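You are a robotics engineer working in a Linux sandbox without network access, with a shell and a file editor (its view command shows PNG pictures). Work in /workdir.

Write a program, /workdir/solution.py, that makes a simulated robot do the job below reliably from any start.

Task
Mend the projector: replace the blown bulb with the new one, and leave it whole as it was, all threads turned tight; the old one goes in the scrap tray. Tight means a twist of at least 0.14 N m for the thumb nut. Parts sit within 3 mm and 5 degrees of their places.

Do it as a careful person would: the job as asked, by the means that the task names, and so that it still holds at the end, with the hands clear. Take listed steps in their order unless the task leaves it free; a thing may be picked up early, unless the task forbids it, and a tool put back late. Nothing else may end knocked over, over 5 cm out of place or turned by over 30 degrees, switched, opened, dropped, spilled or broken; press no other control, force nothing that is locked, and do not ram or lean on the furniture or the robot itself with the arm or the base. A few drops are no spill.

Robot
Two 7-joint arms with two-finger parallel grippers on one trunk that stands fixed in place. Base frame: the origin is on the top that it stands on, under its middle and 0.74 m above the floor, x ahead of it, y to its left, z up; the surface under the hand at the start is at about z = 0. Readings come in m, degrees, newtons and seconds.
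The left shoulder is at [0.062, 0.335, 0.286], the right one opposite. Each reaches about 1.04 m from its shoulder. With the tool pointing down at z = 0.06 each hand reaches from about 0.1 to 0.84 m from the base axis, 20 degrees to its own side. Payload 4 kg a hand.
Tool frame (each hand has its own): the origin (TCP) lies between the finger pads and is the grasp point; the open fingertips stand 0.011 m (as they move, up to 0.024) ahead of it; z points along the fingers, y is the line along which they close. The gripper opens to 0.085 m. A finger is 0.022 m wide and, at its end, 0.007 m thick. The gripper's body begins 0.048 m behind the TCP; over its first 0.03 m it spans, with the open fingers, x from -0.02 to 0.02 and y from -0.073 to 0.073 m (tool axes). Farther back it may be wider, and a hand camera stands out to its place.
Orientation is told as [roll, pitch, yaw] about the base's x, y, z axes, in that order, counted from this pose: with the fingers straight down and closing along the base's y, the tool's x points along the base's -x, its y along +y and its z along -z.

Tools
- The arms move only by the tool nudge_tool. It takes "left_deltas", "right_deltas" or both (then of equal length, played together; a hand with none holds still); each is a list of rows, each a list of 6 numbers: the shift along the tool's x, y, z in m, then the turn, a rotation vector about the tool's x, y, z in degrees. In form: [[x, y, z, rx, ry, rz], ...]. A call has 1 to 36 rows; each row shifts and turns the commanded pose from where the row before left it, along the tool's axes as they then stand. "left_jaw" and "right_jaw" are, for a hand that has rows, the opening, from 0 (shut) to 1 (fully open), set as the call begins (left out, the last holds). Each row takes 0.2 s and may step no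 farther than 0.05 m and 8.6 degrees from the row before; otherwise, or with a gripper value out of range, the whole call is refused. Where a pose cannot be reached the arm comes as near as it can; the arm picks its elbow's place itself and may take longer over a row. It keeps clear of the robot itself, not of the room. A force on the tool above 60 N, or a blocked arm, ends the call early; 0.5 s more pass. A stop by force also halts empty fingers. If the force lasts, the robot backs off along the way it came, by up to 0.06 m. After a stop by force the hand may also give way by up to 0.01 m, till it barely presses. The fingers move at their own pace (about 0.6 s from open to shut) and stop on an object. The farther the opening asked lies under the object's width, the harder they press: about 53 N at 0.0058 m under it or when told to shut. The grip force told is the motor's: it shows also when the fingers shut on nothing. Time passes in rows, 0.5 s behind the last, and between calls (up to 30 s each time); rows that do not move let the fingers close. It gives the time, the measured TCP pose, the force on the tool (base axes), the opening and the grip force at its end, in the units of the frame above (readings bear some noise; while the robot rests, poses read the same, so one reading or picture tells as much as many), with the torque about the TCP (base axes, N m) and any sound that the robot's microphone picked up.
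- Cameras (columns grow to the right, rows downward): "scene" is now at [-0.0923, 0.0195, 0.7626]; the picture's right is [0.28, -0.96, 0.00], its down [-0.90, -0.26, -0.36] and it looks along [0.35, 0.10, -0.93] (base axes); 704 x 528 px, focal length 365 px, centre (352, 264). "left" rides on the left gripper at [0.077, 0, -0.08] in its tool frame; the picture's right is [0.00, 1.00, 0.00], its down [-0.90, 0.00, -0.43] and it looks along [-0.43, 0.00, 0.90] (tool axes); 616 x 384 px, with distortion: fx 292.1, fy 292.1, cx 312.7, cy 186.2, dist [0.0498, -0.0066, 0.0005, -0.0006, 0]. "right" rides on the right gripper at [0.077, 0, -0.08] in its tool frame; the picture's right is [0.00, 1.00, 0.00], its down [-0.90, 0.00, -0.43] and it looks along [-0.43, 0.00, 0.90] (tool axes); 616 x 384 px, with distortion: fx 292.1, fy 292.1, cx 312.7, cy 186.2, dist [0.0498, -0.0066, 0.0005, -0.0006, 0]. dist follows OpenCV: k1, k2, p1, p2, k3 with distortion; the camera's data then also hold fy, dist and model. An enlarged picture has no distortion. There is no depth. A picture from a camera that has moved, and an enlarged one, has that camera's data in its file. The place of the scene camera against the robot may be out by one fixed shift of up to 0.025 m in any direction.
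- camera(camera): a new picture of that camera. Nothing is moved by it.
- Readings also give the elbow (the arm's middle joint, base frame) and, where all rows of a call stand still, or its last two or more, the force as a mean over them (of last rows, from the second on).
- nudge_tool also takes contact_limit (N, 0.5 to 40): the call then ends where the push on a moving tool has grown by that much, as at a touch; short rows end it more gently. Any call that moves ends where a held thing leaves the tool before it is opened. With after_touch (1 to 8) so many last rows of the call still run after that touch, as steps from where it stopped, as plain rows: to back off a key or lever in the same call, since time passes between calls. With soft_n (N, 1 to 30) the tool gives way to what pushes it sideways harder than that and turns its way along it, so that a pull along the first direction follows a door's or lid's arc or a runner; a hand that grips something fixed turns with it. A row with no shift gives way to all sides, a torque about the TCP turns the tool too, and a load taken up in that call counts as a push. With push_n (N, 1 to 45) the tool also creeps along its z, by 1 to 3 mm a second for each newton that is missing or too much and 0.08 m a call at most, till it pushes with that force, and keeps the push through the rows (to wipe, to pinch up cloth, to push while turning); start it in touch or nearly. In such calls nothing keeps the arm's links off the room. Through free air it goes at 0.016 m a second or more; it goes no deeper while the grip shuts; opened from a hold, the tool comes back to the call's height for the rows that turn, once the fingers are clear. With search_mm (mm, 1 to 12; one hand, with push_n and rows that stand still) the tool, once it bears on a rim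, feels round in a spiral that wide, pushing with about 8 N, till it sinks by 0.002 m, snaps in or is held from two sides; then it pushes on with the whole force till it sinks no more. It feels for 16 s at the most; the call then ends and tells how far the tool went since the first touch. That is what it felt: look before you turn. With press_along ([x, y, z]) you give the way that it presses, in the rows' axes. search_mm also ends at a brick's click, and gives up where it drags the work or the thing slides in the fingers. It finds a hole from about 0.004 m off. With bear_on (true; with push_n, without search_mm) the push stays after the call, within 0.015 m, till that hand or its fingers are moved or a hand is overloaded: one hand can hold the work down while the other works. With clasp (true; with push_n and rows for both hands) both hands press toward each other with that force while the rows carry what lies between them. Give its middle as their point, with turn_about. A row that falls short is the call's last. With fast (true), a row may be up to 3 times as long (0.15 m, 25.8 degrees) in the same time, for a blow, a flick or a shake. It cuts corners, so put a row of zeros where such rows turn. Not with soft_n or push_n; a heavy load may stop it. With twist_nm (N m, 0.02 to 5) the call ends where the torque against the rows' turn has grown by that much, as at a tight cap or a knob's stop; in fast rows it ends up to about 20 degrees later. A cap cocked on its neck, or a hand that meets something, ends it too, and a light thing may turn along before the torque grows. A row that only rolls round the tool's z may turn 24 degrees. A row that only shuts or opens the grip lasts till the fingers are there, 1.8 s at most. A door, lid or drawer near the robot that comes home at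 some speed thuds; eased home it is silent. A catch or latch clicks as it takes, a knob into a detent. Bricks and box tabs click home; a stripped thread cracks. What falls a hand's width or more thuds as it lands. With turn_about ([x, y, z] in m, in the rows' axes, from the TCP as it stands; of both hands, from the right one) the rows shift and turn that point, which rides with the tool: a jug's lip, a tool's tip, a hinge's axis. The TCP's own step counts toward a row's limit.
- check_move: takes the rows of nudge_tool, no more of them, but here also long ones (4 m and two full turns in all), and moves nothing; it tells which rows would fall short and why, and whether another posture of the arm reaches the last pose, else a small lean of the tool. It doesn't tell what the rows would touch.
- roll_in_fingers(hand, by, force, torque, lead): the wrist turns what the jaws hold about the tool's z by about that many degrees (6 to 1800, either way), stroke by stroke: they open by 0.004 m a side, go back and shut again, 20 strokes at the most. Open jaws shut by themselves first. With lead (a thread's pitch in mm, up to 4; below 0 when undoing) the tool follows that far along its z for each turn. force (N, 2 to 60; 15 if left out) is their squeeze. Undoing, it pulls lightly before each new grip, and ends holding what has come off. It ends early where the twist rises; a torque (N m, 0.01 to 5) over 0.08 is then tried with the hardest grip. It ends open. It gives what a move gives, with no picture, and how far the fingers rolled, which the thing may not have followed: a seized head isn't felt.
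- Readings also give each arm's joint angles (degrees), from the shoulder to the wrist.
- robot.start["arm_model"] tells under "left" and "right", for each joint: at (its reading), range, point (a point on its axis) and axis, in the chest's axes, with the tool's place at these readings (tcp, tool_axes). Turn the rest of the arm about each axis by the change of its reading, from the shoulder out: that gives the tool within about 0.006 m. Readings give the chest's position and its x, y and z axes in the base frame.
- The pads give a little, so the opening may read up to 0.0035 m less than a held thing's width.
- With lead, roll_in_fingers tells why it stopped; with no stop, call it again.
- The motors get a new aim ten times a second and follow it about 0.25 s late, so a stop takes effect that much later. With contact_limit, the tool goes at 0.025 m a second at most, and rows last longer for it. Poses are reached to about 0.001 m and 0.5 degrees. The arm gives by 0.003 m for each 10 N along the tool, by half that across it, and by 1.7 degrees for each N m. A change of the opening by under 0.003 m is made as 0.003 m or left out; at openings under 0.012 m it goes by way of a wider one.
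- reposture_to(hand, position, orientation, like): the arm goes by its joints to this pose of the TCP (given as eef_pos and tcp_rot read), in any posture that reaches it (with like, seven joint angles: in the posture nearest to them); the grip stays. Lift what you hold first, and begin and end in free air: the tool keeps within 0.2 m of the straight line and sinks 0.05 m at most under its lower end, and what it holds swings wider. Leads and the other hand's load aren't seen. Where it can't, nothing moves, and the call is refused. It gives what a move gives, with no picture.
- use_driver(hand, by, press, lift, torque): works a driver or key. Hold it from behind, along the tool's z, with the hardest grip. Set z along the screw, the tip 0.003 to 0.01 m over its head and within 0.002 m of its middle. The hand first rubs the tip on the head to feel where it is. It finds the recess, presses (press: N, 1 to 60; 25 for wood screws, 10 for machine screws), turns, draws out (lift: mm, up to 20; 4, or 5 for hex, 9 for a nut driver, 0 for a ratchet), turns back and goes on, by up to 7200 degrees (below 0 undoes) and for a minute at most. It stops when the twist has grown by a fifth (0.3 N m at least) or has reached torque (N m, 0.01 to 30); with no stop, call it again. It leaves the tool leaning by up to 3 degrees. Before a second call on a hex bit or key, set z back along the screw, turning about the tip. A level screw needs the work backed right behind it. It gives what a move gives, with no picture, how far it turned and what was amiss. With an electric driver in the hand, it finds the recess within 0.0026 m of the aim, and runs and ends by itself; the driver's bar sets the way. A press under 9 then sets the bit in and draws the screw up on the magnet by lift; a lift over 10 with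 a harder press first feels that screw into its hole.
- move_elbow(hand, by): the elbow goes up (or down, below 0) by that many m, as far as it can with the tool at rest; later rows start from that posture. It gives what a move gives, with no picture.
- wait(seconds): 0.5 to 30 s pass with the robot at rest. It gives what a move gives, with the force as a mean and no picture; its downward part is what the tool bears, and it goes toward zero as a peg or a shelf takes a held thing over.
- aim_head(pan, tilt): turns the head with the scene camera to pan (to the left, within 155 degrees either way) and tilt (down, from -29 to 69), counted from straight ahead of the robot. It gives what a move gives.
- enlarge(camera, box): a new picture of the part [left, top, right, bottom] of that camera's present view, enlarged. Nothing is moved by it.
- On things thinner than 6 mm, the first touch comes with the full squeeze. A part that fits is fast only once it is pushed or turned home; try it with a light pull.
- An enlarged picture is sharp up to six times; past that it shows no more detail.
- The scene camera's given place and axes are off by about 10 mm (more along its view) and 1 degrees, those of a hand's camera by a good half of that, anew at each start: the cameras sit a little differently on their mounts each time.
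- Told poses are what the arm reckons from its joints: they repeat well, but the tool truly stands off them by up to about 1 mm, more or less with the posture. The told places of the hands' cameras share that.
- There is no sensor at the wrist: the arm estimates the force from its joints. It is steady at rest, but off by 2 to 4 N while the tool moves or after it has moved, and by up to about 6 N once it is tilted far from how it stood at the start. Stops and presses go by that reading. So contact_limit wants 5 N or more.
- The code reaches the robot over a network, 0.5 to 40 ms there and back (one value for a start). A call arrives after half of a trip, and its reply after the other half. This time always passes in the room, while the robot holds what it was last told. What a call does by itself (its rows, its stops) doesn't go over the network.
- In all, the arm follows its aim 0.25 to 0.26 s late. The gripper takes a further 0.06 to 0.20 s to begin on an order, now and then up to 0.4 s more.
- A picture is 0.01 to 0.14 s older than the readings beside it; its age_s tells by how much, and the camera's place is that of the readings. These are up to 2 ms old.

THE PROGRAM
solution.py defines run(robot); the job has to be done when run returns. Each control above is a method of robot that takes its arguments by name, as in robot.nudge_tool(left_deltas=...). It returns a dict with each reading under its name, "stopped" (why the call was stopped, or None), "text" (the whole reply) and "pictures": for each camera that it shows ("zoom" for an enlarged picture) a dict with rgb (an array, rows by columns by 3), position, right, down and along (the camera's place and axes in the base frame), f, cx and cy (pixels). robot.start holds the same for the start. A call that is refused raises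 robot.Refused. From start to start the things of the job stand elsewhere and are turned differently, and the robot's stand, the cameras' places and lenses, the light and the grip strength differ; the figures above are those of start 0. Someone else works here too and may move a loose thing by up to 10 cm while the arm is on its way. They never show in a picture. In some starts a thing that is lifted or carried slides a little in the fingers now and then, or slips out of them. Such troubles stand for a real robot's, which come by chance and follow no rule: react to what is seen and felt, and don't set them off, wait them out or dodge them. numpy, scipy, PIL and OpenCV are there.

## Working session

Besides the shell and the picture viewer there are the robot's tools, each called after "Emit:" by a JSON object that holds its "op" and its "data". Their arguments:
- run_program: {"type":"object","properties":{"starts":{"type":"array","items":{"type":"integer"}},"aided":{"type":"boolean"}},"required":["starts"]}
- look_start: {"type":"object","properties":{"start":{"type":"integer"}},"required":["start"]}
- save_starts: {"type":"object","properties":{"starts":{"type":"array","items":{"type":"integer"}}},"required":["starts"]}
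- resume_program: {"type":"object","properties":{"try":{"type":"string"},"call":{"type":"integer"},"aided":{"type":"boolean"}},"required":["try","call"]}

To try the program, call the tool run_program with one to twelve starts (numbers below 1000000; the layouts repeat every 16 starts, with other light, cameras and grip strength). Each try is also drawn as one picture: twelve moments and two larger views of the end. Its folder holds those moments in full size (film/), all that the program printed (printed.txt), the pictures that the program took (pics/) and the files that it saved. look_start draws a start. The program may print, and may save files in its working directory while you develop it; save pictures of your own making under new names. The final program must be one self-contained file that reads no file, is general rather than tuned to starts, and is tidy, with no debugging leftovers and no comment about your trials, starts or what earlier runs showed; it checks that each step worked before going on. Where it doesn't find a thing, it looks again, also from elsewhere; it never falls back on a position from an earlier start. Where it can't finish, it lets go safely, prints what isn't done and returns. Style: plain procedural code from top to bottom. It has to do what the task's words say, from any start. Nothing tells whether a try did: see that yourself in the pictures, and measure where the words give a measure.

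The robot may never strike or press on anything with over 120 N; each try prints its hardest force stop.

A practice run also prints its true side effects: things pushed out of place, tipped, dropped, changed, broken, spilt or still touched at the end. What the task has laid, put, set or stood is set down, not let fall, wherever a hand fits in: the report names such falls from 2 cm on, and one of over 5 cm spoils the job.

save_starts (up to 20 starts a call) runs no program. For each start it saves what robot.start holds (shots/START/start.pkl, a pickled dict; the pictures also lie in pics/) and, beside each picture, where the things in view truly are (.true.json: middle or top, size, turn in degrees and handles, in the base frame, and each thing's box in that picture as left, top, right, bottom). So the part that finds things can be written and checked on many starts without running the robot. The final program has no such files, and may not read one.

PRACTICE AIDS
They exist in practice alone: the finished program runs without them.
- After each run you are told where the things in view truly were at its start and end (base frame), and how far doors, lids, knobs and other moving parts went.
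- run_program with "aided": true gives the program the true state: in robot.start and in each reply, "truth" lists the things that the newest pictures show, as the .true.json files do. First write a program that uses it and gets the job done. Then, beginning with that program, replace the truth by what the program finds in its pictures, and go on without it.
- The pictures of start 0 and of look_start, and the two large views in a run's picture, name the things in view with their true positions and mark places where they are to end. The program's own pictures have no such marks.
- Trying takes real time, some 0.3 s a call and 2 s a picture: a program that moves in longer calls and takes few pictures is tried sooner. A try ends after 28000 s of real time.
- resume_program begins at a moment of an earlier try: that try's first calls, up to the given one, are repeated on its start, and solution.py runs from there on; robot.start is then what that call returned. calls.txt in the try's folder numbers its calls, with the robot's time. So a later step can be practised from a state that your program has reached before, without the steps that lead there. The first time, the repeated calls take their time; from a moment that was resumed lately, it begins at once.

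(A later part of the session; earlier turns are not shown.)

```bash
cd /workdir && cat dev/c_sight.py
```

```text
# ----------------------------------------------------------------------------- pictures

CONTRAST = {"teal": 0.2, "slot": 0.12, "red": 0.25, "brass": 0.2, "blue": 0.15, "grey": 0.12, "dark": 0.2,
            "light": 0.15}
WOOD = (0.195, 0.465)
SURE = 0.48


def colour_cast(red, yellow, light):
    """How far the commonest warm colour in a wide picture is from that of the wooden table."""
    warm = (light > 3.8) & (light < 5.2)
    counts, reds, yellows = np.histogram2d(red[warm], yellow[warm], (40, 45), ((0, 0.4), (0.28, 0.73)))
    i, j = np.unravel_index(cv2.GaussianBlur(counts, (0, 0), 1.5).argmax(), counts.shape)
    return np.float32(reds[i] - WOOD[0]), np.float32(yellows[j] - WOOD[1])


def make_view(camera, picture):
    """A picture as maps of how much each pixel has of each colour, and which pixels count as that colour."""
    mount = shift(*picture["position"])
    mount[:3, :3] = np.array([picture["right"], picture["down"], picture["along"]]).T
    r, g, b = cv2.split(np.log(cv2.GaussianBlur(picture["rgb"].astype(np.float32), (0, 0), 0.8) + 10))
    red, yellow, light = r - g, (r + g) / 2 - b, (r + g + b) / 3
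    if camera not in rig["cast"]:
        rig["cast"][camera] = colour_cast(red, yellow, light)
    red, yellow = red - rig["cast"][camera][0], yellow - rig["cast"][camera][1]
    teal, brass = -0.75 * red - 0.5 * yellow, np.maximum(yellow, 12 * (r - np.log(238)))
    masks = {"teal": (red < -0.13) & (yellow < 0.03) & (red < 1.25 * yellow),
             "blue": (yellow < -0.12) & (red < -0.07) & (red >= 1.25 * yellow),
             "brass": (brass > 0.78) & (red < 0.5), "red": (red > 0.5) & (yellow < red + 0.1),
             "grey": (np.abs(red) < 0.14) & (np.abs(yellow - 0.05) < 0.25),
             "dark": (light < 4.05) & (np.abs(red) < 0.2) & (np.abs(yellow) < 0.3),
             "wood": (np.abs(red - WOOD[0]) < 0.11) & (np.abs(yellow - WOOD[1] - 0.03) < 0.2)}
    return {"camera": camera, "mount": mount, "size": np.array(r.shape[::-1]), "focal": picture["f"],
            "centre": np.array([picture["cx"], picture["cy"]]),
            "dist": np.array(picture.get("dist", np.zeros(5)), float), "masks": masks,
            "teal": teal, "slot": -teal, "red": red, "brass": brass, "blue": -yellow,
            "grey": -np.abs(yellow), "dark": -light, "light": light}


def look(camera):
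    return make_view(camera, command("camera", camera=camera)["pictures"][camera])


def look_closer(view, point, times):
    """An enlarged picture about a point, from the camera of a view that has just been taken."""
    half = view["size"] / times / 2
    middle = np.clip(project(view, point)[0], half, view["size"] - half)
    edges = np.r_[middle - half, middle + half].round().astype(int).tolist()
    return make_view(view["camera"], command("enlarge", camera=view["camera"], box=edges)["pictures"]["zoom"])


def camera_pose(view):
    return view["mount"] @ step(rig["camera error"][view["camera"]])


def project(view, points):
    """The pixels of points; those behind the camera land far outside the picture."""
    pose = camera_pose(view)
    local = (np.atleast_2d(points) - pose[:3, 3]) @ pose[:3, :3]
    x, y = np.clip(local[:, :2] / np.maximum(local[:, 2:], 1e-3), -2.5, 2.5).T
    k1, k2, p1, p2, k3 = view["dist"]
    r2 = x * x + y * y
    gain = 1 + r2 * (k1 + r2 * (k2 + r2 * k3))
    bent = np.c_[x * gain + 2 * p1 * x * y + p2 * (r2 + 2 * x * x),
                 y * gain + 2 * p2 * x * y + p1 * (r2 + 2 * y * y)]
    return bent * view["focal"] + view["centre"]


def point_seen(view, pixel, height):
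    """The point at a given height that shows at a pixel, or None."""
    flat = ((np.asarray(pixel) - view["centre"]) / view["focal"]).reshape(1, 1, 2)
    pose = camera_pose(view)
    ray = pose[:3, :3] @ np.r_[cv2.undistortPoints(flat, np.eye(3), view["dist"]).ravel(), 1]
    if ray[2] > -0.15 or pose[2, 3] < height + 0.02:
        return None
    return pose[:3, 3] + ray * (height - pose[2, 3]) / ray[2]


def sample(image, pixels):
    grid = np.asarray(pixels, np.float32)
    return cv2.remap(image, grid[..., 0], grid[..., 1], cv2.INTER_LINEAR, borderMode=cv2.BORDER_REPLICATE)


def inside(view, pixels):
    return ((pixels > 2) & (pixels < view["size"] - 3)).all(axis=-1)


def paint(canvas, pixels, value):
    hull = cv2.convexHull(np.round(pixels * 8).astype(np.int32))
    cv2.fillConvexPoly(canvas, hull, int(value), cv2.LINE_8, 3)


# ----------------------------------------------------------------------------- fitting shapes to edges


def outline(view, points):
    """Points along the outline of a convex part in a picture, with their outward directions there."""
    pixels = project(view, points)
    hull = cv2.convexHull(pixels.astype(np.float32), returnPoints=False).ravel()
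    sides = pixels[np.roll(hull, -1)] - pixels[hull]
    lengths = np.linalg.norm(sides, axis=1) + 1e-9
    ends = np.cumsum(lengths)
    count = int(np.clip(ends[-1] / 3, 12, 120))
    along = (np.arange(count) + 0.5) * ends[-1] / count
    side = np.searchsorted(ends, along)
    share = ((ends[side] - along) / lengths[side])[:, None]
    spots = points[hull[side]] * share + points[np.roll(hull, -1)[side]] * (1 - share)
    return spots, sides[side][:, ::-1] * [1, -1] / lengths[side, None]


def find_edges(view, name, pose, reach):
    """Seek the edges of a thing across its outlines, as far as reach.

    Each row holds a point of the thing, the direction across the outline there, and how far
    along that direction the edge lies in the picture."""
    parts = pieces(name, "parts") + (pieces(name, "details") if reach < 0.0035 else [])
    found = []
    for points, colour in parts:
        spots, normals = outline(view, apply(pose, points))
        pixels = project(view, spots)
        depth = np.linalg.norm(camera_pose(view)[:3, 3] - spots.mean(axis=0))
        span = float(np.clip(reach * view["focal"] / depth, 2.5, 40))
        offsets = np.arange(-np.ceil(span) - 1.5, np.ceil(span) + 2, 0.5)
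        profiles = sample(view[colour], pixels[:, None] + offsets[:, None] * normals[:, None])
        drop, offsets = (profiles[:, :-6] - profiles[:, 6:]) / CONTRAST[colour], offsets[3:-3]
        peaks = (drop[:, 1:-1] >= drop[:, :-2]) & (drop[:, 1:-1] > drop[:, 2:]) & (drop[:, 1:-1] > 1)
        merit = (1 + 0.2 * drop) * (1 - 0.4 * (offsets / np.ceil(span)) ** 2)
        best = np.argmax(merit[:, 1:-1] * peaks, axis=1) + 1
        before, top, after = (drop[np.arange(len(best)), best + k] for k in (-1, 0, 1))
        at = offsets[best] + 0.25 * (after - before) / np.maximum(2 * top - before - after, 1e-6)
        rows = np.c_[apply(np.linalg.inv(pose), spots), normals, (pixels * normals).sum(axis=1) + at]
        found.append(rows[peaks.any(axis=1) & inside(view, pixels)])
    return np.concatenate(found)


def misses(view, edges, pose, reach):
    """How far the outlines lie from the edges found, with wild ones weighed down."""
    if not len(edges):
        return np.zeros(0)
    off = (project(view, apply(pose, edges[:, :3])) * edges[:, 3:5]).sum(axis=1) - edges[:, 5]
    return np.sign(off) * np.sqrt(np.log1p((off / max(0.5, 300 * reach)) ** 2))


def fit(view, name, pose, frame, spread, reaches=(0.008, 0.005, 0.003, 0.0015)):
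    """Move a thing onto its edges in a picture. Spread tells how far it may be off along and
    about each axis of the frame; where that is zero, it stays."""
    free = np.flatnonzero(spread)
    local = np.linalg.inv(frame) @ pose

    def changed(amounts):
        row = np.zeros(6)
        row[free] = amounts * np.array(spread)[free]
        return frame @ step(row) @ local

    amounts = np.zeros(len(free))
    for reach in reaches:
        edges = find_edges(view, name, changed(amounts), reach)
        amounts = least_squares(lambda x: np.r_[misses(view, edges, changed(x), reach), x], amounts,
                                xtol=1e-4, ftol=1e-5).x
    return changed(amounts)


def fit_camera(views, name, pose):
    """Find both how a camera sits on its mount and where a thing stands, from several of its pictures."""
    spread = np.array([0.006, 0.006, 0.006, 0.6, 0.6, 0.6, 0.05, 0.05, 20])

    def changed(amounts):
        values = amounts * spread
        rig["camera error"][views[0]["camera"]] = values[:6]
        return pose @ shift(*values[6:8]) @ turn("z", values[8])

    def all_misses(amounts, edges, reach):
        moved = changed(amounts)
        return np.concatenate([misses(view, found, moved, reach) for view, found in zip(views, edges)] + [amounts])

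    amounts = np.zeros(9)
    for reach in (0.018, 0.012, 0.006, 0.003, 0.0015, 0.001):
        moved = changed(amounts)
        edges = [find_edges(view, name, moved, reach) for view in views]
        amounts = least_squares(all_misses, amounts, args=(edges, reach), xtol=1e-4, ftol=1e-5).x
    return changed(amounts)


def fit_resting(view, name, pose):
    turns = 0 if SHAPES[name]["round"] and upright(pose) else 10
    return fit(view, name, pose, shift(*pose[:3, 3]), (0.01, 0.01, 0, 0, 0, turns))


# ----------------------------------------------------------------------------- finding things


def likeness(view, name, pose):
    """How well the colours in a picture match a thing at this pose, from 0 to 1."""
    parts = [(apply(pose, points), colour) for points, colour in pieces(name, "parts")]
    colours, eye = list(dict.fromkeys(colour for _, colour in parts)), camera_pose(view)[:3, 3]
    parts.sort(key=lambda part: -np.linalg.norm(part[0].mean(axis=0) - eye))
    pixels = [project(view, points) for points, _ in parts]
    low, high = np.concatenate(pixels).min(axis=0), np.concatenate(pixels).max(axis=0)
    margin = 2 + min(0.3 * (high - low).min(), 20)
    low = np.clip(low - margin, 0, view["size"]).astype(int)
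    high = np.clip(high + margin, 0, view["size"]).astype(int)
    if (high - low).min() < 4:
        return 0.0
    window = np.s_[low[1]:high[1], low[0]:high[0]]
    labels = np.zeros((high - low)[::-1], np.uint8)
    for corners, (_, colour) in zip(pixels, parts):
        paint(labels, corners - low, colours.index(colour) + 1)
    areas, fits = [], []
    for label, colour in enumerate(colours, 1):
        drawn, seen = labels == label, view["masks"][colour][window]
        either = drawn if colour in ("grey", "dark") else drawn | seen
        areas.append(drawn.sum() + 1e-6)
        fits.append(np.sqrt((drawn & seen).sum() / max(either.sum(), 1)))
    shown = inside(view, np.concatenate(pixels)).mean()
    if name == "projector":
        return np.average(fits, weights=np.minimum(areas, 0.03 * sum(areas))) ** 2 * min(1, 0.3 + 1.4 * shown)
    around = view["masks"]["wood"][window][labels == 0]
    setting = min(1, 0.4 + 2 * around.mean()) if ground(name, pose[:3, 3]) == 0 and len(around) else 1
    whole = shown ** 2 if SHAPES[name]["round"] else min(1, 0.3 + 1.4 * shown)
    return fits[0] * np.average(fits, weights=areas) * whole * setting


def taken(name, pose):
    """Whether a pose is out of the robot's reach, or another thing is known to be there."""
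    if min(np.linalg.norm(pose[:2, 3] - shoulder(hand)[:2]) for hand in SIDE) > 0.7:
        return True
    for neighbour, at in where.items():
        if neighbour not in (name, "projector", "tray", "hood") and SHAPES[name]["round"]:
            ends = apply(at, [(0, 0, z * SHAPES[neighbour]["half"][2]) for z in (-0.7, 0, 0.7)])
            if np.linalg.norm(ends - pose[:3, 3], axis=1).min() < SHAPES[neighbour]["half"][0] + 0.006:
                return True
    return any(distance(pose, wrong) < 0.025 for wrong in rig["false leads"].get(name, []))


def patches(view, colour):
    """The largest patches of a colour, as their areas and middles."""
    _, _, stats, middles = cv2.connectedComponentsWithStats(view["masks"][colour].astype(np.uint8))
    return sorted(zip(stats[1:, cv2.CC_STAT_AREA], middles[1:].tolist()), reverse=True)[:25]


def guesses(view, name):
    """Poses in which a thing would explain one of the patches of its leading colours."""
    levels = (0.0, TRAY_FLOOR, DECK, HOOD_TOP, 2 * HOOD["half"][2])
    for points, colour in pieces(name, "parts")[:2 if name == "new bulb" else 1]:
        for (area, pixel), level in itertools.product(patches(view, colour), levels):
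            for rest in resting_poses(name):
                lead = apply(rest, points.mean(axis=0))
                point = point_seen(view, pixel, level + lead[2])
                if point is None:
                    break
                pose = shift(*(point - lead)) @ rest
                if abs(ground(name, pose[:3, 3]) - level) > 0.002:
                    continue
                drawn = cv2.convexHull(project(view, apply(pose, points)).astype(np.float32))
                if not 0.08 * cv2.contourArea(drawn) < area < 2.5 * cv2.contourArea(drawn) + 10:
                    break
                if not taken(name, pose):
                    yield pose


def matches(view, name):
    """The best matches for a thing in a picture, as likeness and pose, two at most from one place."""
    leads = []
    for pose in sorted(guesses(view, name), key=lambda pose: -likeness(view, name, pose)):
        if len(leads) < 6 and sum(distance(pose, lead) < 0.04 for lead in leads) < 2:
            leads.append(pose)
    fitted = [fit_resting(view, name, pose) for pose in leads]
    return sorted(((likeness(view, name, pose), pose) for pose in fitted), key=lambda match: -match[0])


def seek(view, name):
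    """The pose of a thing in a picture just taken, or None. What looks small is checked enlarged."""
    checked = []
    for score, pose in matches(view, name):
        times = min(5, distance(camera_pose(view), pose) / np.ptp(hull_points(name), axis=0).max() / 4)
        if times > 1.5 and score > 0.15 and all(distance(pose, seen) > 0.04 for seen in checked):
            checked.append(pose)
            score, pose = (matches(look_closer(view, pose[:3, 3], times), name) + [(0, None)])[0]
        elif times > 1.5:
            continue
        if score > SURE:
            return pose
    return None
```

```bash
cd /workdir && cat dev/d_plan.py
```

```text
# ----------------------------------------------------------------------------- the room
# Whatever is neither bare wood nor a known thing counts as an obstacle: a wall if it is very wide,
# otherwise something as tall as a stand-up leaflet.

CELL, MAP_CORNER, MAP_SIZE = 0.01, np.array([-0.9, -1.1]), (200, 220)
CELLS = np.dstack([np.indices(MAP_SIZE).transpose(1, 2, 0) * CELL + MAP_CORNER, np.zeros(MAP_SIZE)])
FLOOR, WALL_HEIGHT, CLUTTER_HEIGHT = -0.74, 2.0, 0.28

room = {"obstacles": []}


def cover(blocks, pitch):
    """Balls that cover some blocks."""
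    points = np.concatenate([box(*[np.linspace(low, high, int(np.ceil((high - low) / pitch)) + 1)
                                   for low, high in block]) for block in blocks])
    return np.c_[points, np.full(len(points), 0.6 * pitch)]


def footprints(names):
    return np.concatenate([placed(where[name], cover(SHAPES[name]["blocks"], 0.025))[:, :2] for name in names])


def in_sight(view, grid):
    """Which points of a grid a picture shows, with neither the robot nor a known thing in front."""
    balls = np.concatenate([MAST_BALLS, cover(MAST_BLOCKS, 0.03), robot_balls("left"), robot_balls("right")]
                           + [placed(pose, cover(SHAPES[name]["blocks"], 0.025)) for name, pose in where.items()])
    eye, points = camera_pose(view)[:3, 3], grid.reshape(-1, 3)
    rays = (points - eye) / np.linalg.norm(points - eye, axis=1, keepdims=True)
    shown = inside(view, project(view, points))
    for ball in balls:
        beyond = ((ball[:3] - eye) ** 2).sum() - ball[3] ** 2
        if beyond > 0:
            shown &= rays @ (ball[:3] - eye) < np.sqrt(beyond)
    return shown.reshape(grid.shape[:2])


def on_grid(view, image, grid):
    return sample(image.astype(np.float32), project(view, grid.reshape(-1, 3)).reshape(*grid.shape[:2], 2))


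def wooden(view, grid):
    return on_grid(view, view["masks"]["wood"], grid) > 0.5


def grain_mismatch(view, earlier, height):
    """How ill the grain in two pictures of one camera agrees, if all that they show is at this height."""
    eye = camera_pose(view)[:3, 3]
    grid = eye + (cv2.resize(CELLS, None, fx=3, fy=3) - eye) * (1 - height / eye[2])
    first, second = (on_grid(one, one["light"] - cv2.GaussianBlur(one["light"], (0, 0), 4), grid)
                     for one in (view, earlier))
    mismatch = np.minimum(np.abs(first - second), 0.05)
    return cv2.blur(cv2.resize(mismatch, MAP_SIZE[::-1], interpolation=cv2.INTER_AREA), (7, 3)) + 1e-6


def distance_map(cells):
    return cv2.distanceTransform((~cells).astype(np.uint8), cv2.DIST_L2, 5) * CELL


def wide_parts(cells, radius):
    return distance_map(distance_map(~cells) > radius) <= radius


def map_room(views, earlier):
    """Map the room from a picture of each camera. Earlier pictures of the hands' cameras, from a
    little way off, tell the table from the floor, which is wooden too."""
    seen = {camera: in_sight(view, CELLS) for camera, view in views.items()}
    wood = {camera: seen[camera] & wooden(view, CELLS) for camera, view in views.items()}
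    bare = np.any(list(wood.values()), axis=0)
    clutter = np.where(seen["scene"], ~wood["scene"], (seen["left"] | seen["right"]) & ~bare)
    room["obstacles"] = [(WALL_HEIGHT, distance_map(wide_parts(~bare, 0.3))),
                         (CLUTTER_HEIGHT, distance_map(wide_parts(clutter, 0.035)))]
    table, floor = np.zeros(MAP_SIZE, bool), np.zeros(MAP_SIZE, bool)
    for hand in SIDE:
        ratio = grain_mismatch(views[hand], earlier[hand], 0) / grain_mismatch(views[hand], earlier[hand], FLOOR)
        table |= wide_parts(wood[hand] & (ratio < 0.9), 0.02)
        floor |= wide_parts(wood[hand] & (ratio > 1), 0.03)
    under = cdist(CELLS.reshape(-1, 3)[:, :2], footprints(where)).min(axis=1).reshape(MAP_SIZE) < 0.045
    room["free"] = np.minimum(distance_map(wide_parts(~(table | under), 0.02)), distance_map(floor) - 0.035)


def on_map(layer, points):
    i, j = np.clip(((points[:, :2] - MAP_CORNER) / CELL).round(), 0, np.array(MAP_SIZE) - 1).astype(int).T
    return layer[i, j]


# ----------------------------------------------------------------------------- keeping clear

HOVER, SLACK = 0.06, 0.013


class NoWay(RuntimeError):
    pass


def rest_pose(hand):
    """High up and out of the other arm's way, with the camera looking down on the table."""
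    return tool_pose([0.42, 0.33 * SIDE[hand], 0.6], 0, -20)


def gripper_balls(width):
    return np.r_[HAND_BALLS + [0, 0, 0, 0.002], finger_balls(width)]


def surroundings(hand, without=None):
    """The boxes and balls that a hand has to keep clear of while the other one is at rest."""
    frames, halves = [], []
    standing = [(pose, SHAPES[name]["blocks"]) for name, pose in where.items() if name != without]
    for pose, blocks in standing + [(np.eye(4), MAST_BLOCKS)]:
        frames += [np.linalg.inv(pose @ shift(*block.mean(axis=1)))[:3] for block in blocks]
        halves += [np.ptp(block, axis=1) / 2 for block in blocks]
    idle = other(hand)
    balls = np.r_[MAST_BALLS, column_balls(idle), arm_balls(idle, posture(idle, rest_pose(idle))),
                  placed(rest_pose(idle), gripper_balls(FULL_OPENING))]
    return {"hand": hand, "frames": np.concatenate(frames), "halves": np.concatenate(halves),
            "balls": balls, "column": column_balls(hand)}


def gaps(around, joints, gear):
    """The room left about each ball of an arm and of the gear that rides with its tool."""
    hand = around["hand"]
    tool, arm = placed(links(hand, joints)[2], gear), arm_balls(hand, joints)
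    balls = np.r_[tool, arm[2:]]
    middles = balls[:, :3]
    local = middles @ around["frames"][:, :3].T + around["frames"][:, 3]
    beyond = np.maximum(np.abs(local) - around["halves"], 0).reshape(len(balls), -1, 3)
    left = [middles[:, 2], np.sqrt((beyond ** 2).sum(axis=2).min(axis=1)),
            (cdist(middles, around["balls"][:, :3]) - around["balls"][:, 3]).min(axis=1)]
    left += [np.hypot(on_map(layer, middles), np.maximum(middles[:, 2] - height, 0))
             for height, layer in room["obstacles"]]
    own = np.r_[around["column"], arm[:6]]
    to_itself = (cdist(tool[:, :3], own[:, :3]) - own[:, 3]).min(axis=1)
    left.append(np.r_[to_itself, np.ones(len(arm) - 2)])
    return np.min(left, axis=0) - balls[:, 3]


def effort(around, pose, gear, lift=HOVER, start=None):
    """How cramped it is to come straight down to a pose, and how far from a posture; infinite if it can't be done."""
    hand, total, before = around["hand"], 0.0, None
    for height in (0, lift / 2, lift):
        joints = posture(hand, raised(pose, height), np.zeros(7) if before is None else before)
        if joints is None or (before is not None and np.abs(joints - before).max() > 30):
            return np.inf
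        left = gaps(around, joints, gear)
        if left.min() < 0:
            return np.inf
        total += 0.03 * np.exp(-left / 0.012).sum() + np.exp((np.abs(joints) - JOINT_LIMITS) / 8).sum() / 3
        total += 0.3 * np.exp(-left[:len(HAND_BALLS)] / 0.008).sum()
        total += 0.15 * (joints[4] / 90) ** 4 + np.exp((30 - joints[3]) / 12) / 3
        total += sum(np.abs(joints - failed).max() < 10 for failed in rig["failed postures"][hand])
        before = joints
    return total if start is None else total + strides(start, joints) / 40


def waypoints(around, ends, gear):
    """Postures that a way may pass through: the one at rest, some above its ends, and some that
    lead from its ends to ever more room."""
    hand, dice = around["hand"], np.random.default_rng(0)

    def room_at(joints):
        usable = (np.abs(joints) < JOINT_LIMITS).all() and joints[3] > 20 and joints[1] > -15
        return gaps(around, joints, gear).min() if usable else -1.0

    postures = [posture(hand, rest_pose(hand))]
    for end, far in (ends, ends[::-1]):
        postures += [posture(hand, raised(links(hand, end)[2], height), end) for height in (0.04, 0.1, 0.2)]
        for joints in (end, end):
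            for size in (0.5, 0.5, 1, 1, 1, 1.5, 2):
                joints = max(joints + size * dice.normal(size=(16, 7)) * [4, 4, 0, 5, 8, 8, 12], key=room_at)
                postures += [joints, np.r_[joints[:4], far[4:]], np.r_[far[0], joints[1:]]]
    return [joints for joints in postures if joints is not None and room_at(joints) > 0]


def strides(first, second):
    return np.abs((second - first) / [2, 2, 2, 2, 4, 4, 8]).max()


def crowding(around, first, second, gear, least):
    """How near to things the arm passes between two postures; infinite if nearer than least.
    To carry a load high up or past the table's edge counts too."""
    total = 0.0
    for joints in np.linspace(second, first, int(strides(first, second)) + 1, endpoint=False):
        left = gaps(around, joints, gear).min()
        if left < least:
            return np.inf
        total += 40 * np.exp(-left / 0.01)
        if rig["load"]:
            point = links(around["hand"], joints)[2][None, :3, 3]
            total += 15 * max(point[0, 2] - 0.12, 0) + 4 * (on_map(room["free"], point)[0] < 0.02)
    return total


def route(hand, goal, gear, without):
    """A short way with room to spare to a pose, as the postures to pass through."""
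    around, now, end = surroundings(hand, without), reading(hand, "joint angles"), posture(hand, goal)
    if end is None:
        raise RuntimeError("the %s hand can't reach its goal" % hand)
    least = min(0.004, gaps(around, now, gear).min(), gaps(around, end, gear).min()) - 0.002
    stops = [now, end] + waypoints(around, (now, end), gear)
    queue, reached = [(0.0, 0.0, True, [0])], set()
    while queue:
        estimate, cost, checked, way = heapq.heappop(queue)
        last = way[-1]
        if last in reached:
            continue
        if not checked:
            extra = crowding(around, stops[way[-2]], stops[last], gear, least)
            if extra < np.inf:
                heapq.heappush(queue, (estimate + extra, cost + extra, True, way))
        elif last == 1:
            return [stops[index] for index in way]
        else:
            reached.add(last)
            for index, joints in enumerate(stops):
                so_far = cost + 8 + strides(stops[last], joints)
                heapq.heappush(queue, (so_far + 1.5 * strides(joints, end) + 8 * (index != 1), so_far, False,
                                       way + [index]))
    raise NoWay("the %s hand has no clear way to its goal" % hand)


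# ----------------------------------------------------------------------------- grips and places


def facing(pose, tool):
    """The pose of a round thing, turned about its own axis so that its y lies along the tool's."""
    return pose @ turn("z", bearing((np.linalg.inv(pose) @ tool)[:3, 1]) - 90)


def top_grip(name, pose, heading, lean=0.0):
    """The tool's pose for taking an upright thing from above."""
    shape = SHAPES[name]
    return tool_pose(apply(pose, [0, 0, shape["pinch"]]), heading, lean) @ shift(z=0.012 - fingertip(shape["width"]))


def grips(name, pose):
    """The ways to take a thing, each as a cost, the width between the fingers and the tool's pose."""
    shape = SHAPES[name]
    radius, _, half = shape["half"]
    if upright(pose):
        headings = range(0, 360, 15) if shape["round"] else bearing(pose[:3, 0]) + np.array([0, 180])
        for heading, lean in itertools.product(headings, (0, 15, -15, 30, -30) if half > 0.01 else (0,)):
            yield abs(lean) / 30, shape["width"], top_grip(name, pose, heading, lean)
        return
    sideways = [(0, *choice) for choice in itertools.product(range(-60, 61, 15), (0, 10, -10))]
    endways = [(90, lean, 0) for lean in range(-40, 41, 5)]
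    for way, (across, lean, roll) in itertools.product((1, -1), sideways + endways):
        width = 2 * half if across else shape["width"]
        along = 0 if across else max(shape["waist"] - 0.011 * way * np.sin(np.radians(lean)), 0.0115 - half)
        tool = (shift(*apply(pose, [0, 0, along])) @ turn("z", bearing(way * pose[:3, 2]) + across)
                @ turn("x", roll) @ turn("y", lean) @ FINGERS_DOWN)
        corner = 0.011 * abs(tool[2, 0]) + ((width + SLACK) / 2 + 0.007) * abs(tool[2, 1])
        past = (radius - 0.003 - corner) / -tool[2, 2]
        if past > -0.0005:
            yield abs(lean) / 100 + abs(roll) / 10 + across / 60, width, tool @ shift(z=past - fingertip(width))


def hold_in(tool, name, width):
    """A thing's pose in the frame of the tool that takes it."""
    round_grip = SHAPES[name]["round"] and width == SHAPES[name]["width"]
    return np.linalg.inv(tool) @ (facing(where[name], tool) if round_grip else where[name])


def lift_for(name):
    return 0.105 if name == "hood" else HOVER


def best_goal(around, name, width, hold, start, goals, bound=np.inf):
    """The cheapest of the goals (cost, pose of the thing) for a thing held in this way."""
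    gear, to_tool, best = gripper_balls(width + SLACK), np.linalg.inv(hold), (bound, None)
    for extra, goal in goals:
        if extra >= best[0]:
            break
        tool = goal @ to_tool
        if tool[2, 2] < -0.2:
            best = min(best, (extra + effort(around, tool, gear, lift_for(name), start), goal), key=lambda x: x[0])
    return best


def plan(name, goals):
    """The hand, width and tool pose with which a thing is best taken to one of the goals."""
    around, options = {hand: surroundings(hand, name) for hand in SIDE}, {}
    for hand, (cost, width, tool) in itertools.product(SIDE, grips(name, where[name])):
        cost += effort(around[hand], tool, gripper_balls(width + SLACK), lift_for(name))
        cost += 0.2 * (hand != rig["hand"])
        kind = (hand, *hold_in(tool, name, width).round(3).ravel())
        if cost < options.get(kind, (np.inf,))[0]:
            options[kind] = (cost, hand, width, tool)
    bound, best = np.inf, None
    for cost, hand, width, tool in sorted(options.values(), key=lambda option: option[0]):
        rest, goal = best_goal(around[hand], name, width, hold_in(tool, name, width), posture(hand, tool),
                               goals, bound - cost)
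        if goal is not None:
            bound, best = cost + rest, (hand, width, tool)
    if best is None:
        raise RuntimeError("no hand has room to move the " + name)
    return best


def laid_on(name, spots, tilt):
    """Goals for a thing on spots (cost, x, y, height), at an angle from upright."""
    goals = []
    for yaw in range(0, 360, 20):
        attitude = turn("z", yaw) @ turn("y", tilt)
        low = apply(attitude, hull_points(name))[:, 2].min()
        goals += [(cost, shift(x, y, level - low) @ attitude) for cost, x, y, level in spots]
    return goals


def table_spots(name):
    """Spots with room for a thing; those in front, near the projector and far from all else cost least."""
    radius = np.linalg.norm(SHAPES[name]["half"][:2] if name == "hood" else SHAPES[name]["half"])
    points = CELLS[::3, ::3][room["free"][::3, ::3] > radius]
    apart = cdist(points[:, :2], np.vstack([footprints(set(where) - mounted - {name})] + rig["bad spots"]))
    apart = apart.min(axis=1) - radius
    costs = (3 * np.exp(-apart / 0.03) + 1.5 * np.exp((radius - on_map(room["free"], points)) / 0.02)
             + 2.5 * np.linalg.norm(points[:, :2] - where["projector"][:2, 3], axis=1)
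             + 8 * np.maximum(0.1 - points[:, 0], 0))
    return sorted((cost, *point) for cost, point in zip(costs[apart > 0.015], points[apart > 0.015]))[:150]


def serving_hands(name):
    """The hands that reach a part's place on the projector."""
    place = home(name)
    return [hand for hand in SIDE if posture(hand, top_grip(name, place, outward(hand, place[:3, 3]))) is not None]


def to_table(name):
    """Goals from which a part can be taken to the projector: upright, or lying where it can be stood up."""
    gear, spots, usable = gripper_balls(SHAPES[name]["width"] + SLACK), table_spots(name), []
    around, hands = {hand: surroundings(hand, name) for hand in SIDE}, serving_hands(name)
    for cost, x, y, level in spots:
        standing = shift(x, y, SHAPES[name]["half"][2])
        again = min((effort(around[hand], top_grip(name, standing, heading), gear)
                     for hand in hands for heading in range(0, 360, 60)), default=np.inf)
        if again < np.inf:
            usable.append((cost + again / 2, x, y, level))
    goals = laid_on(name, usable, 0)
    if SHAPES[name]["round"]:
        for cost, lying in laid_on(name, spots[::4], 90):
            leaning = [tool_pose(lying[:3, 3] + [0, 0, 0.015], bearing(lying[:3, 2]) + back, lean)
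                       for back, lean in ((0, 30), (180, -45))]
            again = min(effort(around[hand], tool, gear) for hand in SIDE for tool in leaning)
            if again < np.inf:
                goals.append((5 + cost + again, lying))
    return sorted(goals, key=lambda goal: goal[0])


def to_tray(name):
    """Goals in the middle of the tray, the flattest first."""
    return [goal for cost, tilt in ((0, 90), (0.2, 75), (0.5, 60), (1.2, 45), (8, 0)) for side in (1, -1)
            for goal in laid_on(name, [(cost, *where["tray"][:2, 3], TRAY_FLOOR)], side * tilt)]


def to_projector(name):
    return [(0, home(name) @ turn("z", yaw)) for yaw in range(0, 360, 15 if SHAPES[name]["round"] else 360)]
```

```bash
cd /workdir && head -c 28000 dev/e_job.py
```

```text
# ----------------------------------------------------------------------------- going places


def travel(hand, pose, without=None):
    """Take a hand, with what it holds, through free air to a pose; the other one goes to rest first."""
    if rig["hand"] != hand:
        retire()
        rig["hand"] = hand
        set_projector(rig["projector by"].get(hand, where["projector"]))
    gear, load = gripper_balls(float(reading(hand, "gripper_width"))), rig["load"]
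    if load:
        without = load["name"]
        gear = np.r_[gear, placed(load["hold"], cover(SHAPES[without]["blocks"], 0.025))]
    try:
        stops = route(hand, pose, gear, without)
        for first, second in zip(stops, stops[1:]):
            for joints in np.linspace(first, second, int(np.abs(second - first).sum() / 150) + 2)[1:]:
                reposture(hand, links(hand, joints)[2], joints)
    except (NoWay, rig["robot"].Refused):
        rig["failed postures"][hand].append(posture(hand, pose))
        raise


def retire():
    if rig["hand"]:
        travel(rig["hand"], rest_pose(rig["hand"]))
        rig["hand"] = None


def true_up(hand, pose):
    """A short move to a pose; a hand that is not where it was sent reckons it from where it is."""
    if distance(measured(hand), aim(hand)) > 0.0012:
        rig["aim"][hand] = measured(hand)
    if np.abs(row_between(aim(hand), pose) / [0.0002, 0.0002, 0.0002, 0.2, 0.2, 0.2]).max() > 1:
        move(hand, pose)


def feel_down(hand, height, force, stride):
    """Go straight down to a height. Returns how far above it a touch stopped the hand, or None."""
    goal = raised(aim(hand), height - aim(hand)[2, 3])
    if not move(hand, goal, stride=stride, contact_limit=force):
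        return None
    return aim(hand)[2, 3] - height


def heard(sound):
    return sound in rig["now"]["text"]


# ----------------------------------------------------------------------------- looking about


def set_projector(pose):
    where["projector"] = pose
    where.update({name: home(name) for name in mounted})


def survey():
    """Find the things and map the room from the poses of rest."""
    retire()
    earlier = {}
    for hand in SIDE:
        behind = shift(-0.05) @ rest_pose(hand)
        reposture(hand, behind, posture(hand, behind))
        earlier[hand] = look(hand)
        move(hand, rest_pose(hand))
    command("aim_head", pan=0, tilt=69)
    views = {camera: look(camera) for camera in ("left", "right", "scene")}
    where.clear()
    for name in ("projector", "tray", "holder", "new bulb"):
        nearest_first = sorted(views.values(), key=lambda view: view["camera"] == "scene")
        pose = next((pose for pose in (seek(view, name) for view in nearest_first) if pose is not None), None)
        if pose is not None:
            where[name] = pose
        if "projector" not in where:
            raise RuntimeError("the projector isn't in sight")
    set_projector(where["projector"])
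    seen = seek(views["scene"], "projector")
    if seen is not None:
        rig["camera error"]["scene"][:3] += (where["projector"] - seen)[:3, 3] @ views["scene"]["mount"][:3, :3]
    map_room(views, earlier)


def calibrate(hand):
    """Look at the projector from all round, to learn how a hand's camera sits and where that hand finds it."""
    around, gear, views = surroundings(hand), gripper_balls(FULL_OPENING), []
    for swing, along, height in ((120, 1, 0.235), (40, -1, 0.3), (-40, 1, 0.3), (-120, -1, 0.235)):
        point = apply(where["projector"], [0.045 * along, 0, height])
        poses = [tool_pose(point, outward(hand, point) + swing + more) for more in (0, 25, -25)]
        pose = min(poses, key=lambda pose: effort(around, pose, gear))
        if effort(around, pose, gear) < np.inf:
            travel(hand, pose)
            views.append(look(hand))
    found = [matches(view, "projector") for view in views]
    found = [best[0][1] for best in found if best and best[0][0] > SURE]
    if len(found) < 3:
        raise RuntimeError("the %s hand has too few views of the projector" % hand)
    middle = np.median([row_between(found[0], pose) for pose in found], axis=0)
    rig["projector by"][hand] = fit_camera(views, "projector", found[0] @ step(middle))
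    set_projector(rig["projector by"][hand])


def viewpoints(near):
    """Fresh pictures from ever more places, beginning near a point."""
    if rig["hand"]:
        yield look(rig["hand"])
    points = CELLS[5::20, 10::20][room["free"][5::20, 10::20] > 0] + [0, 0, 0.25]
    points = [np.r_[near[:2], 0.25]] + sorted(points, key=lambda point: np.linalg.norm(point[:2] - near[:2]))
    for count, point in enumerate(points):
        if count == 1:
            yield from (look(camera) for camera in ("scene", other(rig["hand"] or "left")))
        hands = [rig["load"]["hand"]] if rig["load"] else SIDE
        around = {hand: surroundings(hand) for hand in hands}
        cost, hand, heading = min(
            (effort(around[hand], tool_pose(point, heading), gripper_balls(FULL_OPENING), 0)
             + (hand != rig["hand"]), hand, heading) for hand in hands for heading in range(0, 360, 45))
        if cost < 5:
            travel(hand, tool_pose(point, heading))
            yield look(hand)
    if not rig["load"]:
        retire()
    for pan in (60, 130, -130, -60, 0):
        command("aim_head", pan=pan, tilt=69)
        yield look("scene")


def find(name):
    """Search for a thing whose place isn't known."""
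    if name in where:
        return
    for view in viewpoints(rig["last seen"].get(name, where["projector"])[:3, 3]):
        pose = seek(view, name)
        if pose is not None:
            where[name] = pose
            return
    rig["false leads"].pop(name, None)
    raise RuntimeError("the %s can't be found" % name)


def lose(name, pose):
    where.pop(name, None)
    rig["last seen"][name] = pose


def sight_projector(view):
    """Follow the projector if it has been moved."""
    before = where["projector"]
    pose = fit(view, "projector", before, before, (0.005, 0.005, 0, 0, 0, 2))
    if likeness(view, "projector", pose) < SURE / 2:
        pose = seek(view, "projector")
    if pose is None:
        pose = seek(look("scene"), "projector")
    if pose is not None and np.abs(row_between(before, pose) / [0.002, 0.002, 1, 1, 1, 2]).max() > 1:
        change = pose @ np.linalg.inv(before)
        rig["projector by"] = {hand: change @ seen for hand, seen in rig["projector by"].items()}
        set_projector(pose)


def sight(view, name):
    """Take a thing's place afresh from a near picture. Returns how it has moved."""
    before = where[name]
    if name in mounted:
        sight_projector(view)
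        return where[name] @ np.linalg.inv(before)
    pose = fit_resting(view, name, before)
    expected = likeness(view, name, pose) + (0.15 if distance(pose, before) < 0.006 else 0.05)
    score, pose = max([(expected, pose)] + matches(view, name), key=lambda match: match[0])
    if score < SURE:
        lose(name, before)
        rig["false leads"].setdefault(name, []).append(before)
        raise RuntimeError("the %s isn't where it was" % name)
    if not SHAPES[name]["round"] and pose[:3, 0] @ before[:3, 0] < 0:
        pose = pose @ HALF_TURN
    elif SHAPES[name]["round"] and upright(pose) and upright(before):
        pose = shift(*(pose - before)[:3, 3]) @ before
    where[name] = pose
    return pose @ np.linalg.inv(before)


def review(view):
    """Refine the places of the tray and the holder, where a picture shows them from near."""
    for name in {"tray", "holder"} & set(where):
        if distance(camera_pose(view), where[name]) < 0.35:
            pose = fit_resting(view, name, where[name])
            if likeness(view, name, pose) > SURE:
                where[name] = pose


# ----------------------------------------------------------------------------- taking and setting down

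SQUEEZE = 0.006


def reach(name, choose):
    """Bring the open fingers round a thing, in the way (hand, width, tool pose) that choose gives."""
    for _ in range(5):
        find(name)
        hand, width, tool = choose()
        travel(hand, raised(tool, HOVER))
        set_jaws(hand, width + SLACK)
        view = look(hand)
        goal = sight(view, name) @ tool
        review(view)
        if (distance(goal, tool) < 0.015 and np.linalg.norm(row_between(goal, tool)[3:]) < 10
                and effort(surroundings(hand, name), goal, gripper_balls(width + SLACK)) < np.inf):
            break
    else:
        raise RuntimeError("the %s doesn't stay in its place" % name)
    true_up(hand, raised(goal, HOVER))
    short = feel_down(hand, goal[2, 3], 10, 0.01)
    if short is not None and short > 0.003:
        raise RuntimeError("the fingers met something %.0f mm above the %s" % (1000 * short, name))
    true_up(hand, goal)
    return hand, width


def grasp(hand, name, width, squeeze=SQUEEZE):
    opening = set_jaws(hand, width - squeeze)
    if not -0.0045 < opening - width < 0.003:
        raise RuntimeError("the fingers closed to %.1f mm on the %s" % (1000 * opening, name))


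def lift(hand, name, width):
    """Take up what the fingers grip; from here on it is the hand's load."""
    rig["load"] = {"name": name, "hand": hand, "width": width, "hold": hold_in(measured(hand), name, width)}
    mounted.discard(name)
    lose(name, where[name])
    if move(hand, raised(aim(hand), 0.015), stride=0.005, contact_limit=15):
        raise RuntimeError("the %s sticks" % name)
    move(hand, raised(aim(hand), lift_for(name) - 0.015), stride=0.015)
    check_load()


def check_load():
    load = rig["load"]
    if reading(load["hand"], "gripper_width") < load["width"] - 0.0045:
        raise RuntimeError("the %s has slipped out" % load["name"])


def pick_up(name, goals):
    hand, width = reach(name, lambda: plan(name, goals(name)))
    grasp(hand, name, width)
    lift(hand, name, width)


def bring(goals):
    """Carry the load to above the best of its goals. Returns the goal and a picture from there."""
    load = rig["load"]
    name, hand = load["name"], load["hand"]
    _, goal = best_goal(surroundings(hand, name), name, load["width"], load["hold"],
                        reading(hand, "joint angles"), goals(name))
    if goal is None:
        raise RuntimeError("there is no room to put the %s down" % name)
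    travel(hand, raised(goal @ np.linalg.inv(load["hold"]), lift_for(name)))
    check_load()
    return goal, look(hand)


def lower(goal, view):
    """Lower the load to its goal till it touches. Returns how far above the goal it came to rest."""
    load = rig["load"]
    name, hand = load["name"], load["hand"]
    load["hold"] = hold_seen(view, load)
    tool = goal @ np.linalg.inv(load["hold"])
    true_up(hand, raised(tool, lift_for(name)))
    if feel_down(hand, tool[2, 3] + 0.015, 8, 0.005 if name == "hood" else 0.01) is None:
        true_up(hand, raised(tool, 0.015))
        feel_down(hand, tool[2, 3] - 0.008, 6, 0.002)
    check_load()
    return measured(hand)[2, 3] - tool[2, 3]


def hold_seen(view, load):
    return load["hold"]


def let_go(pose):
    """Open the fingers and rise clear; the load is now at this pose."""
    load, rig["load"] = rig["load"], None
    where[load["name"]] = pose
    set_jaws(load["hand"], load["width"] + SLACK)
    move(load["hand"], raised(aim(load["hand"]), HOVER), stride=0.015)


def at_rest(name, pose):
    """The pose in which a thing comes to rest when it is let go at this one."""
    x, y, z = pose[:3, 3]
    radius, _, half = SHAPES[name]["half"]
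    level = ground(name, (x, y, z))
    if pose[2, 2] > 0.95:
        return shift(x, y, level + half) @ turn("z", bearing(pose[:3, 0]))
    return shift(x, y, level + radius) @ turn("z", bearing(pose[:3, 2])) @ turn("y", 90)


def set_on_table():
    name, hand = rig["load"]["name"], rig["load"]["hand"]
    goal, view = bring(to_table)
    if lower(goal, view) > 0.012:
        rig["bad spots"].append(goal[:2, 3])
        raise RuntimeError("something is in the way of the %s on the table" % name)
    let_go(at_rest(name, goal))
    sight(look(hand), name)


def clear_away(name):
    """See to it that a part is off the projector and rests on the table."""
    find(name)
    if name in mounted or within("projector", where[name][:3, 3], 0.118, 0.075, 0.0235):
        pick_up(name, to_table)
        set_on_table()


def stand_up(name):
    """See to it that a part stands upright on the table, where a hand can take it from above."""
    for _ in range(5):
        find(name)
        if upright(where[name]):
            return
        pick_up(name, to_table)
        set_on_table()
    raise RuntimeError("the %s won't stand" % name)


# ----------------------------------------------------------------------------- the nuts

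THREAD, TRIAL_TURN, TIGHT = 0.006, 8, 0.19


def nut_grip(name, heading):
    return top_grip(name, raised(home(name), rig["rise"][name]), heading)


def turning_room(name):
    """The hand with the widest room to turn a nut, and the two headings at the ends of that room."""
    gear, options = gripper_balls(NUT["width"] + 0.009), []
    for hand in SIDE:
        around = surroundings(hand, name)
        headings = outward(hand, home(name)[:3, 3]) + np.arange(-150, 151, 10)
        costs = np.array([effort(around, nut_grip(name, heading), gear) for heading in headings])
        for first, count in itertools.product(range(len(headings)), (21, 17, 13, 9, 5)):
            arc = costs[first:first + count]
            if len(arc) == count:
                options.append((arc.max() + 40 / count + 0.3 * (hand != rig["hand"]), hand,
                                headings[first], headings[first + count - 1]))
    cost, hand, low, high = min(options)
    if cost == np.inf:
        raise RuntimeError("no hand has room to turn the " + name)
    return hand, low, high


def reach_nut(name, sign):
    """Bring the open fingers round a nut, wound back for a stroke; returns the hand and the stroke."""
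    hand, low, high = turning_room(name)
    reach(name, lambda: (hand, NUT["width"], nut_grip(name, (low + high) / 2)))
    spin(hand, -sign * (high - low) / 2, width=NUT["width"] + 0.009)
    return hand, sign * (high - low)


def wind_back(hand, name, stroke):
    spin(hand, -stroke, width=NUT["width"] + 0.009)
    true_up(hand, nut_grip(name, bearing(aim(hand)[:3, 0])))


def comes_off(hand):
    """Pull lightly at what the fingers grip, to feel whether it follows."""
    start, before = aim(hand), measured(hand)[2, 3]
    move(hand, raised(start, 0.003))
    follows = measured(hand)[2, 3] - before > 0.002
    move(hand, start)
    return follows


def take_nut_off(name):
    if name not in mounted:
        return clear_away(name)
    hand, stroke = reach_nut(name, -1)
    turned_by = rig["rise"][name] / PITCH * 360
    while turned_by < 4000:
        grasp(hand, name, NUT["width"], squeeze=NUT["width"])
        rise = min(rig["rise"][name] - stroke / 360 * PITCH, THREAD)
        spin(hand, stroke, advance=rig["rise"][name] - rise)
        rig["rise"][name], turned_by = rise, turned_by - stroke
        if turned_by > 2100 and comes_off(hand):
            where[name] = raised(home(name), THREAD)
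            lift(hand, name, NUT["width"])
            set_on_table()
            return
        wind_back(hand, name, stroke)
    raise RuntimeError("the %s doesn't come off" % name)


def twist_felt(hand):
    twists = []
    for _ in range(7):
        command("wait", seconds=0.5)
        twists.append(reading(hand, "moment")[2])
    return np.mean(twists)


def holds_twist(hand, name):
    """Turn a nut on a little with the hardest grip. What the reading drops by as the fingers open
    is the twist that the nut withstood."""
    grasp(hand, name, NUT["width"], squeeze=NUT["width"])
    spin(hand, TRIAL_TURN, per_row=4)
    loaded = twist_felt(hand)
    set_jaws(hand, NUT["width"] + 0.009)
    return loaded - twist_felt(hand) > TIGHT


def tighten(name):
    """Run a nut down with a soft grip, which slips once it is seated, then pull it tight with a hard one."""
    hand, stroke = reach_nut(name, 1)
    turned_by = (THREAD - rig["rise"][name]) / PITCH * 360
    while turned_by < 4500:
        grasp(hand, name, NUT["width"], squeeze=0.004)
        rise = max(rig["rise"][name] - stroke / 360 * PITCH, 0)
        move(hand, raised(aim(hand), -0.001))
        spin(hand, stroke, advance=rig["rise"][name] - rise)
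        rig["rise"][name], turned_by = rise, turned_by + stroke
        wind_back(hand, name, stroke)
        if turned_by > 2400:
            if any(holds_twist(hand, name) for _ in range(4)):
                set_jaws(hand, NUT["width"] + SLACK)
                move(hand, raised(aim(hand), HOVER), stride=0.015)
                sight(look(hand), name)
                return
            wind_back(hand, name, 4 * TRIAL_TURN)
    raise RuntimeError("the %s doesn't get tight" % name)


# ----------------------------------------------------------------------------- the hood and the bulbs


def in_tray(name):
    return name in where and within("tray", where[name][:3, 3], 0.058, 0.043) and where[name][2, 3] < 0.028


def scrap(name):
    """Pull the old bulb out of its socket, or take it from wherever it lies, and lay it in the tray."""
    find("tray")
    find(name)
    if in_tray(name):
        return
    hand, width = reach(name, lambda: plan(name, to_tray(name)))
    grasp(hand, name, width, squeeze=width)
    if name in mounted:
        start, hold = aim(hand), hold_in(measured(hand), name, width)
        for height in np.arange(0.004, 0.025, 0.004):
            move(hand, raised(start, height), stride=0.002)
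            if heard("pop") or measured(hand)[2, 3] - start[2, 3] > 0.008:
                break
        where[name] = measured(hand) @ hold
    lift(hand, name, width)
    for _ in range(4):
        goal, view = bring(to_tray)
        moved = sight(view, "tray") @ goal
        if distance(moved, goal) < 0.012:
            break
    if lower(moved, view) > 0.012:
        raise RuntimeError("the %s met something above the tray" % name)
    let_go(at_rest(name, moved))
    sight(look(hand), name)
    if not in_tray(name):
        raise RuntimeError("the %s isn't in the tray" % name)


def feel_for_hole(hand, force):
    down = aim(hand)[:3, :3].T @ [0, 0, -1]
    command("nudge_tool", **{hand + "_deltas": [[0.0] * 6]}, push_n=force, search_mm=4,
            press_along=down.round(3).tolist())
    rig["aim"][hand] = measured(hand)
    check_load()


def press_home(hand):
    """Press the bulb down till it snaps in; if that isn't heard, try it with a light pull."""
    set_jaws(hand, 0)
    for _ in range(14):
        move(hand, raised(aim(hand), -0.002))
        snapped = heard("snap")
        if snapped or reading(hand, "wrist_force")[2] > 49:
            break
    move(hand, raised(aim(hand), measured(hand)[2, 3] - aim(hand)[2, 3]))
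    if not snapped and comes_off(hand):
        raise RuntimeError("the bulb hasn't snapped in")


def put_on(name):
    """Put a part in its place on the projector."""
    if name in mounted:
        return
    stand_up(name)
    pick_up(name, to_projector)
    hand = rig["load"]["hand"]
    goal, view = bring(to_projector)
    before = where["projector"]
    sight_projector(view)
    goal = where["projector"] @ np.linalg.inv(before) @ goal
    if distance(where["projector"], before) > 0.01:
        goal, view = bring(to_projector)
    if SHAPES[name] is NUT:
        goal, rig["rise"][name] = raised(goal, THREAD), THREAD
    above = lower(goal, view)
    if above > (0.0025 if SHAPES[name] is NUT else 0.005):
        feel_for_hole(hand, 8)
        above = (measured(hand) @ rig["load"]["hold"])[2, 3] - goal[2, 3]
        if above > (0.0025 if SHAPES[name] is NUT else 0.005):
            raise RuntimeError("the %s stands %.0f mm proud of its place" % (name, 1000 * above))
    if name == "new bulb":
        press_home(hand)
    let_go(home(name))
    mounted.add(name)


# ----------------------------------------------------------------------------- the job


def recover():
    """After a trouble: rise clear, and set down what the hand still holds."""
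    hand, load = rig["hand"], rig["load"]
    if hand is None:
        return
    command("wait", seconds=1.0)
    rig["aim"][hand] = measured(hand)
    opening = float(reading(hand, "gripper_width"))
    if load and opening < load["width"] - 0.0045:
        lose(load["name"], measured(hand))
        rig["load"] = load = None
    if not load and reading(hand, "grasp_force") > 5:
        set_jaws(hand, opening + SLACK)
    around, gear = surroundings(hand), gripper_balls(opening)
    for height in np.arange(0, 0.13, 0.02):
        joints = posture(hand, raised(aim(hand), height + 0.02))
        if joints is None or gaps(around, joints, gear).min() > 0.08:
            break
    move(hand, raised(aim(hand), height), stride=0.01, contact_limit=20)
    if load:
        set_on_table()


def attempt(action, *arguments):
    """Carry out a step, beginning it anew after each trouble. Returns whether it got done."""
    for count in range(8):
        try:
            if count:
                recover()
            action(*arguments)
            return True
        except (RuntimeError, rig["robot"].Refused) as trouble:
            print("Trouble:", trouble)
    return False


STEPS = [
    ("find the projector", survey),
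    ("set the left camera", calibrate, "left"),
    ("set the right camera", calibrate, "right"),
    ("find the things", survey),
    ("stand the new bulb up", stand_up, "new bulb"),
    ("take the front nut off", take_nut_off, "front nut"),
    ("take the rear nut off", take_nut_off, "rear nut"),
    ("take the hood off", clear_away, "hood"),
    ("lay the old bulb in the tray", scrap, "old bulb"),
    ("push the new bulb in", put_on, "new bulb"),
    ("put the hood on", put_on, "hood"),
    ("put the front nut on", put_on, "front nut"),
    ("turn the front nut tight", tighten, "front nut"),
    ("put the rear nut on", put_on, "rear nut"),
    ("turn the rear nut tight", tighten, "rear nut"),
    ("take the hands away", retire)]


def run(robot):
    rig.update({"robot": robot, "now": robot.start, "hand": None, "load": None, "cast": {}, "false leads": {},
                "last seen": {}, "projector by": {}, "bad spots": [], "rise": {"front nut": 0.0, "rear nut": 0.0},
                "failed postures": {hand: [] for hand in SIDE},
                "camera error": {camera: np.zeros(6) for camera in ("left", "right", "scene")}})
    rig["aim"] = {hand: measured(hand) for hand in SIDE}
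    mounted.clear()
    mounted.update(("front nut", "rear nut", "hood", "old bulb"))
    for index, (_, action, *arguments) in enumerate(STEPS):
        if not attempt(action, *arguments):
            attempt(recover)
            attempt(retire)
            print("Not done:", "; ".join(what for what, *_ in STEPS[index:-1]))
            return
    print("The projector is mended.")
```

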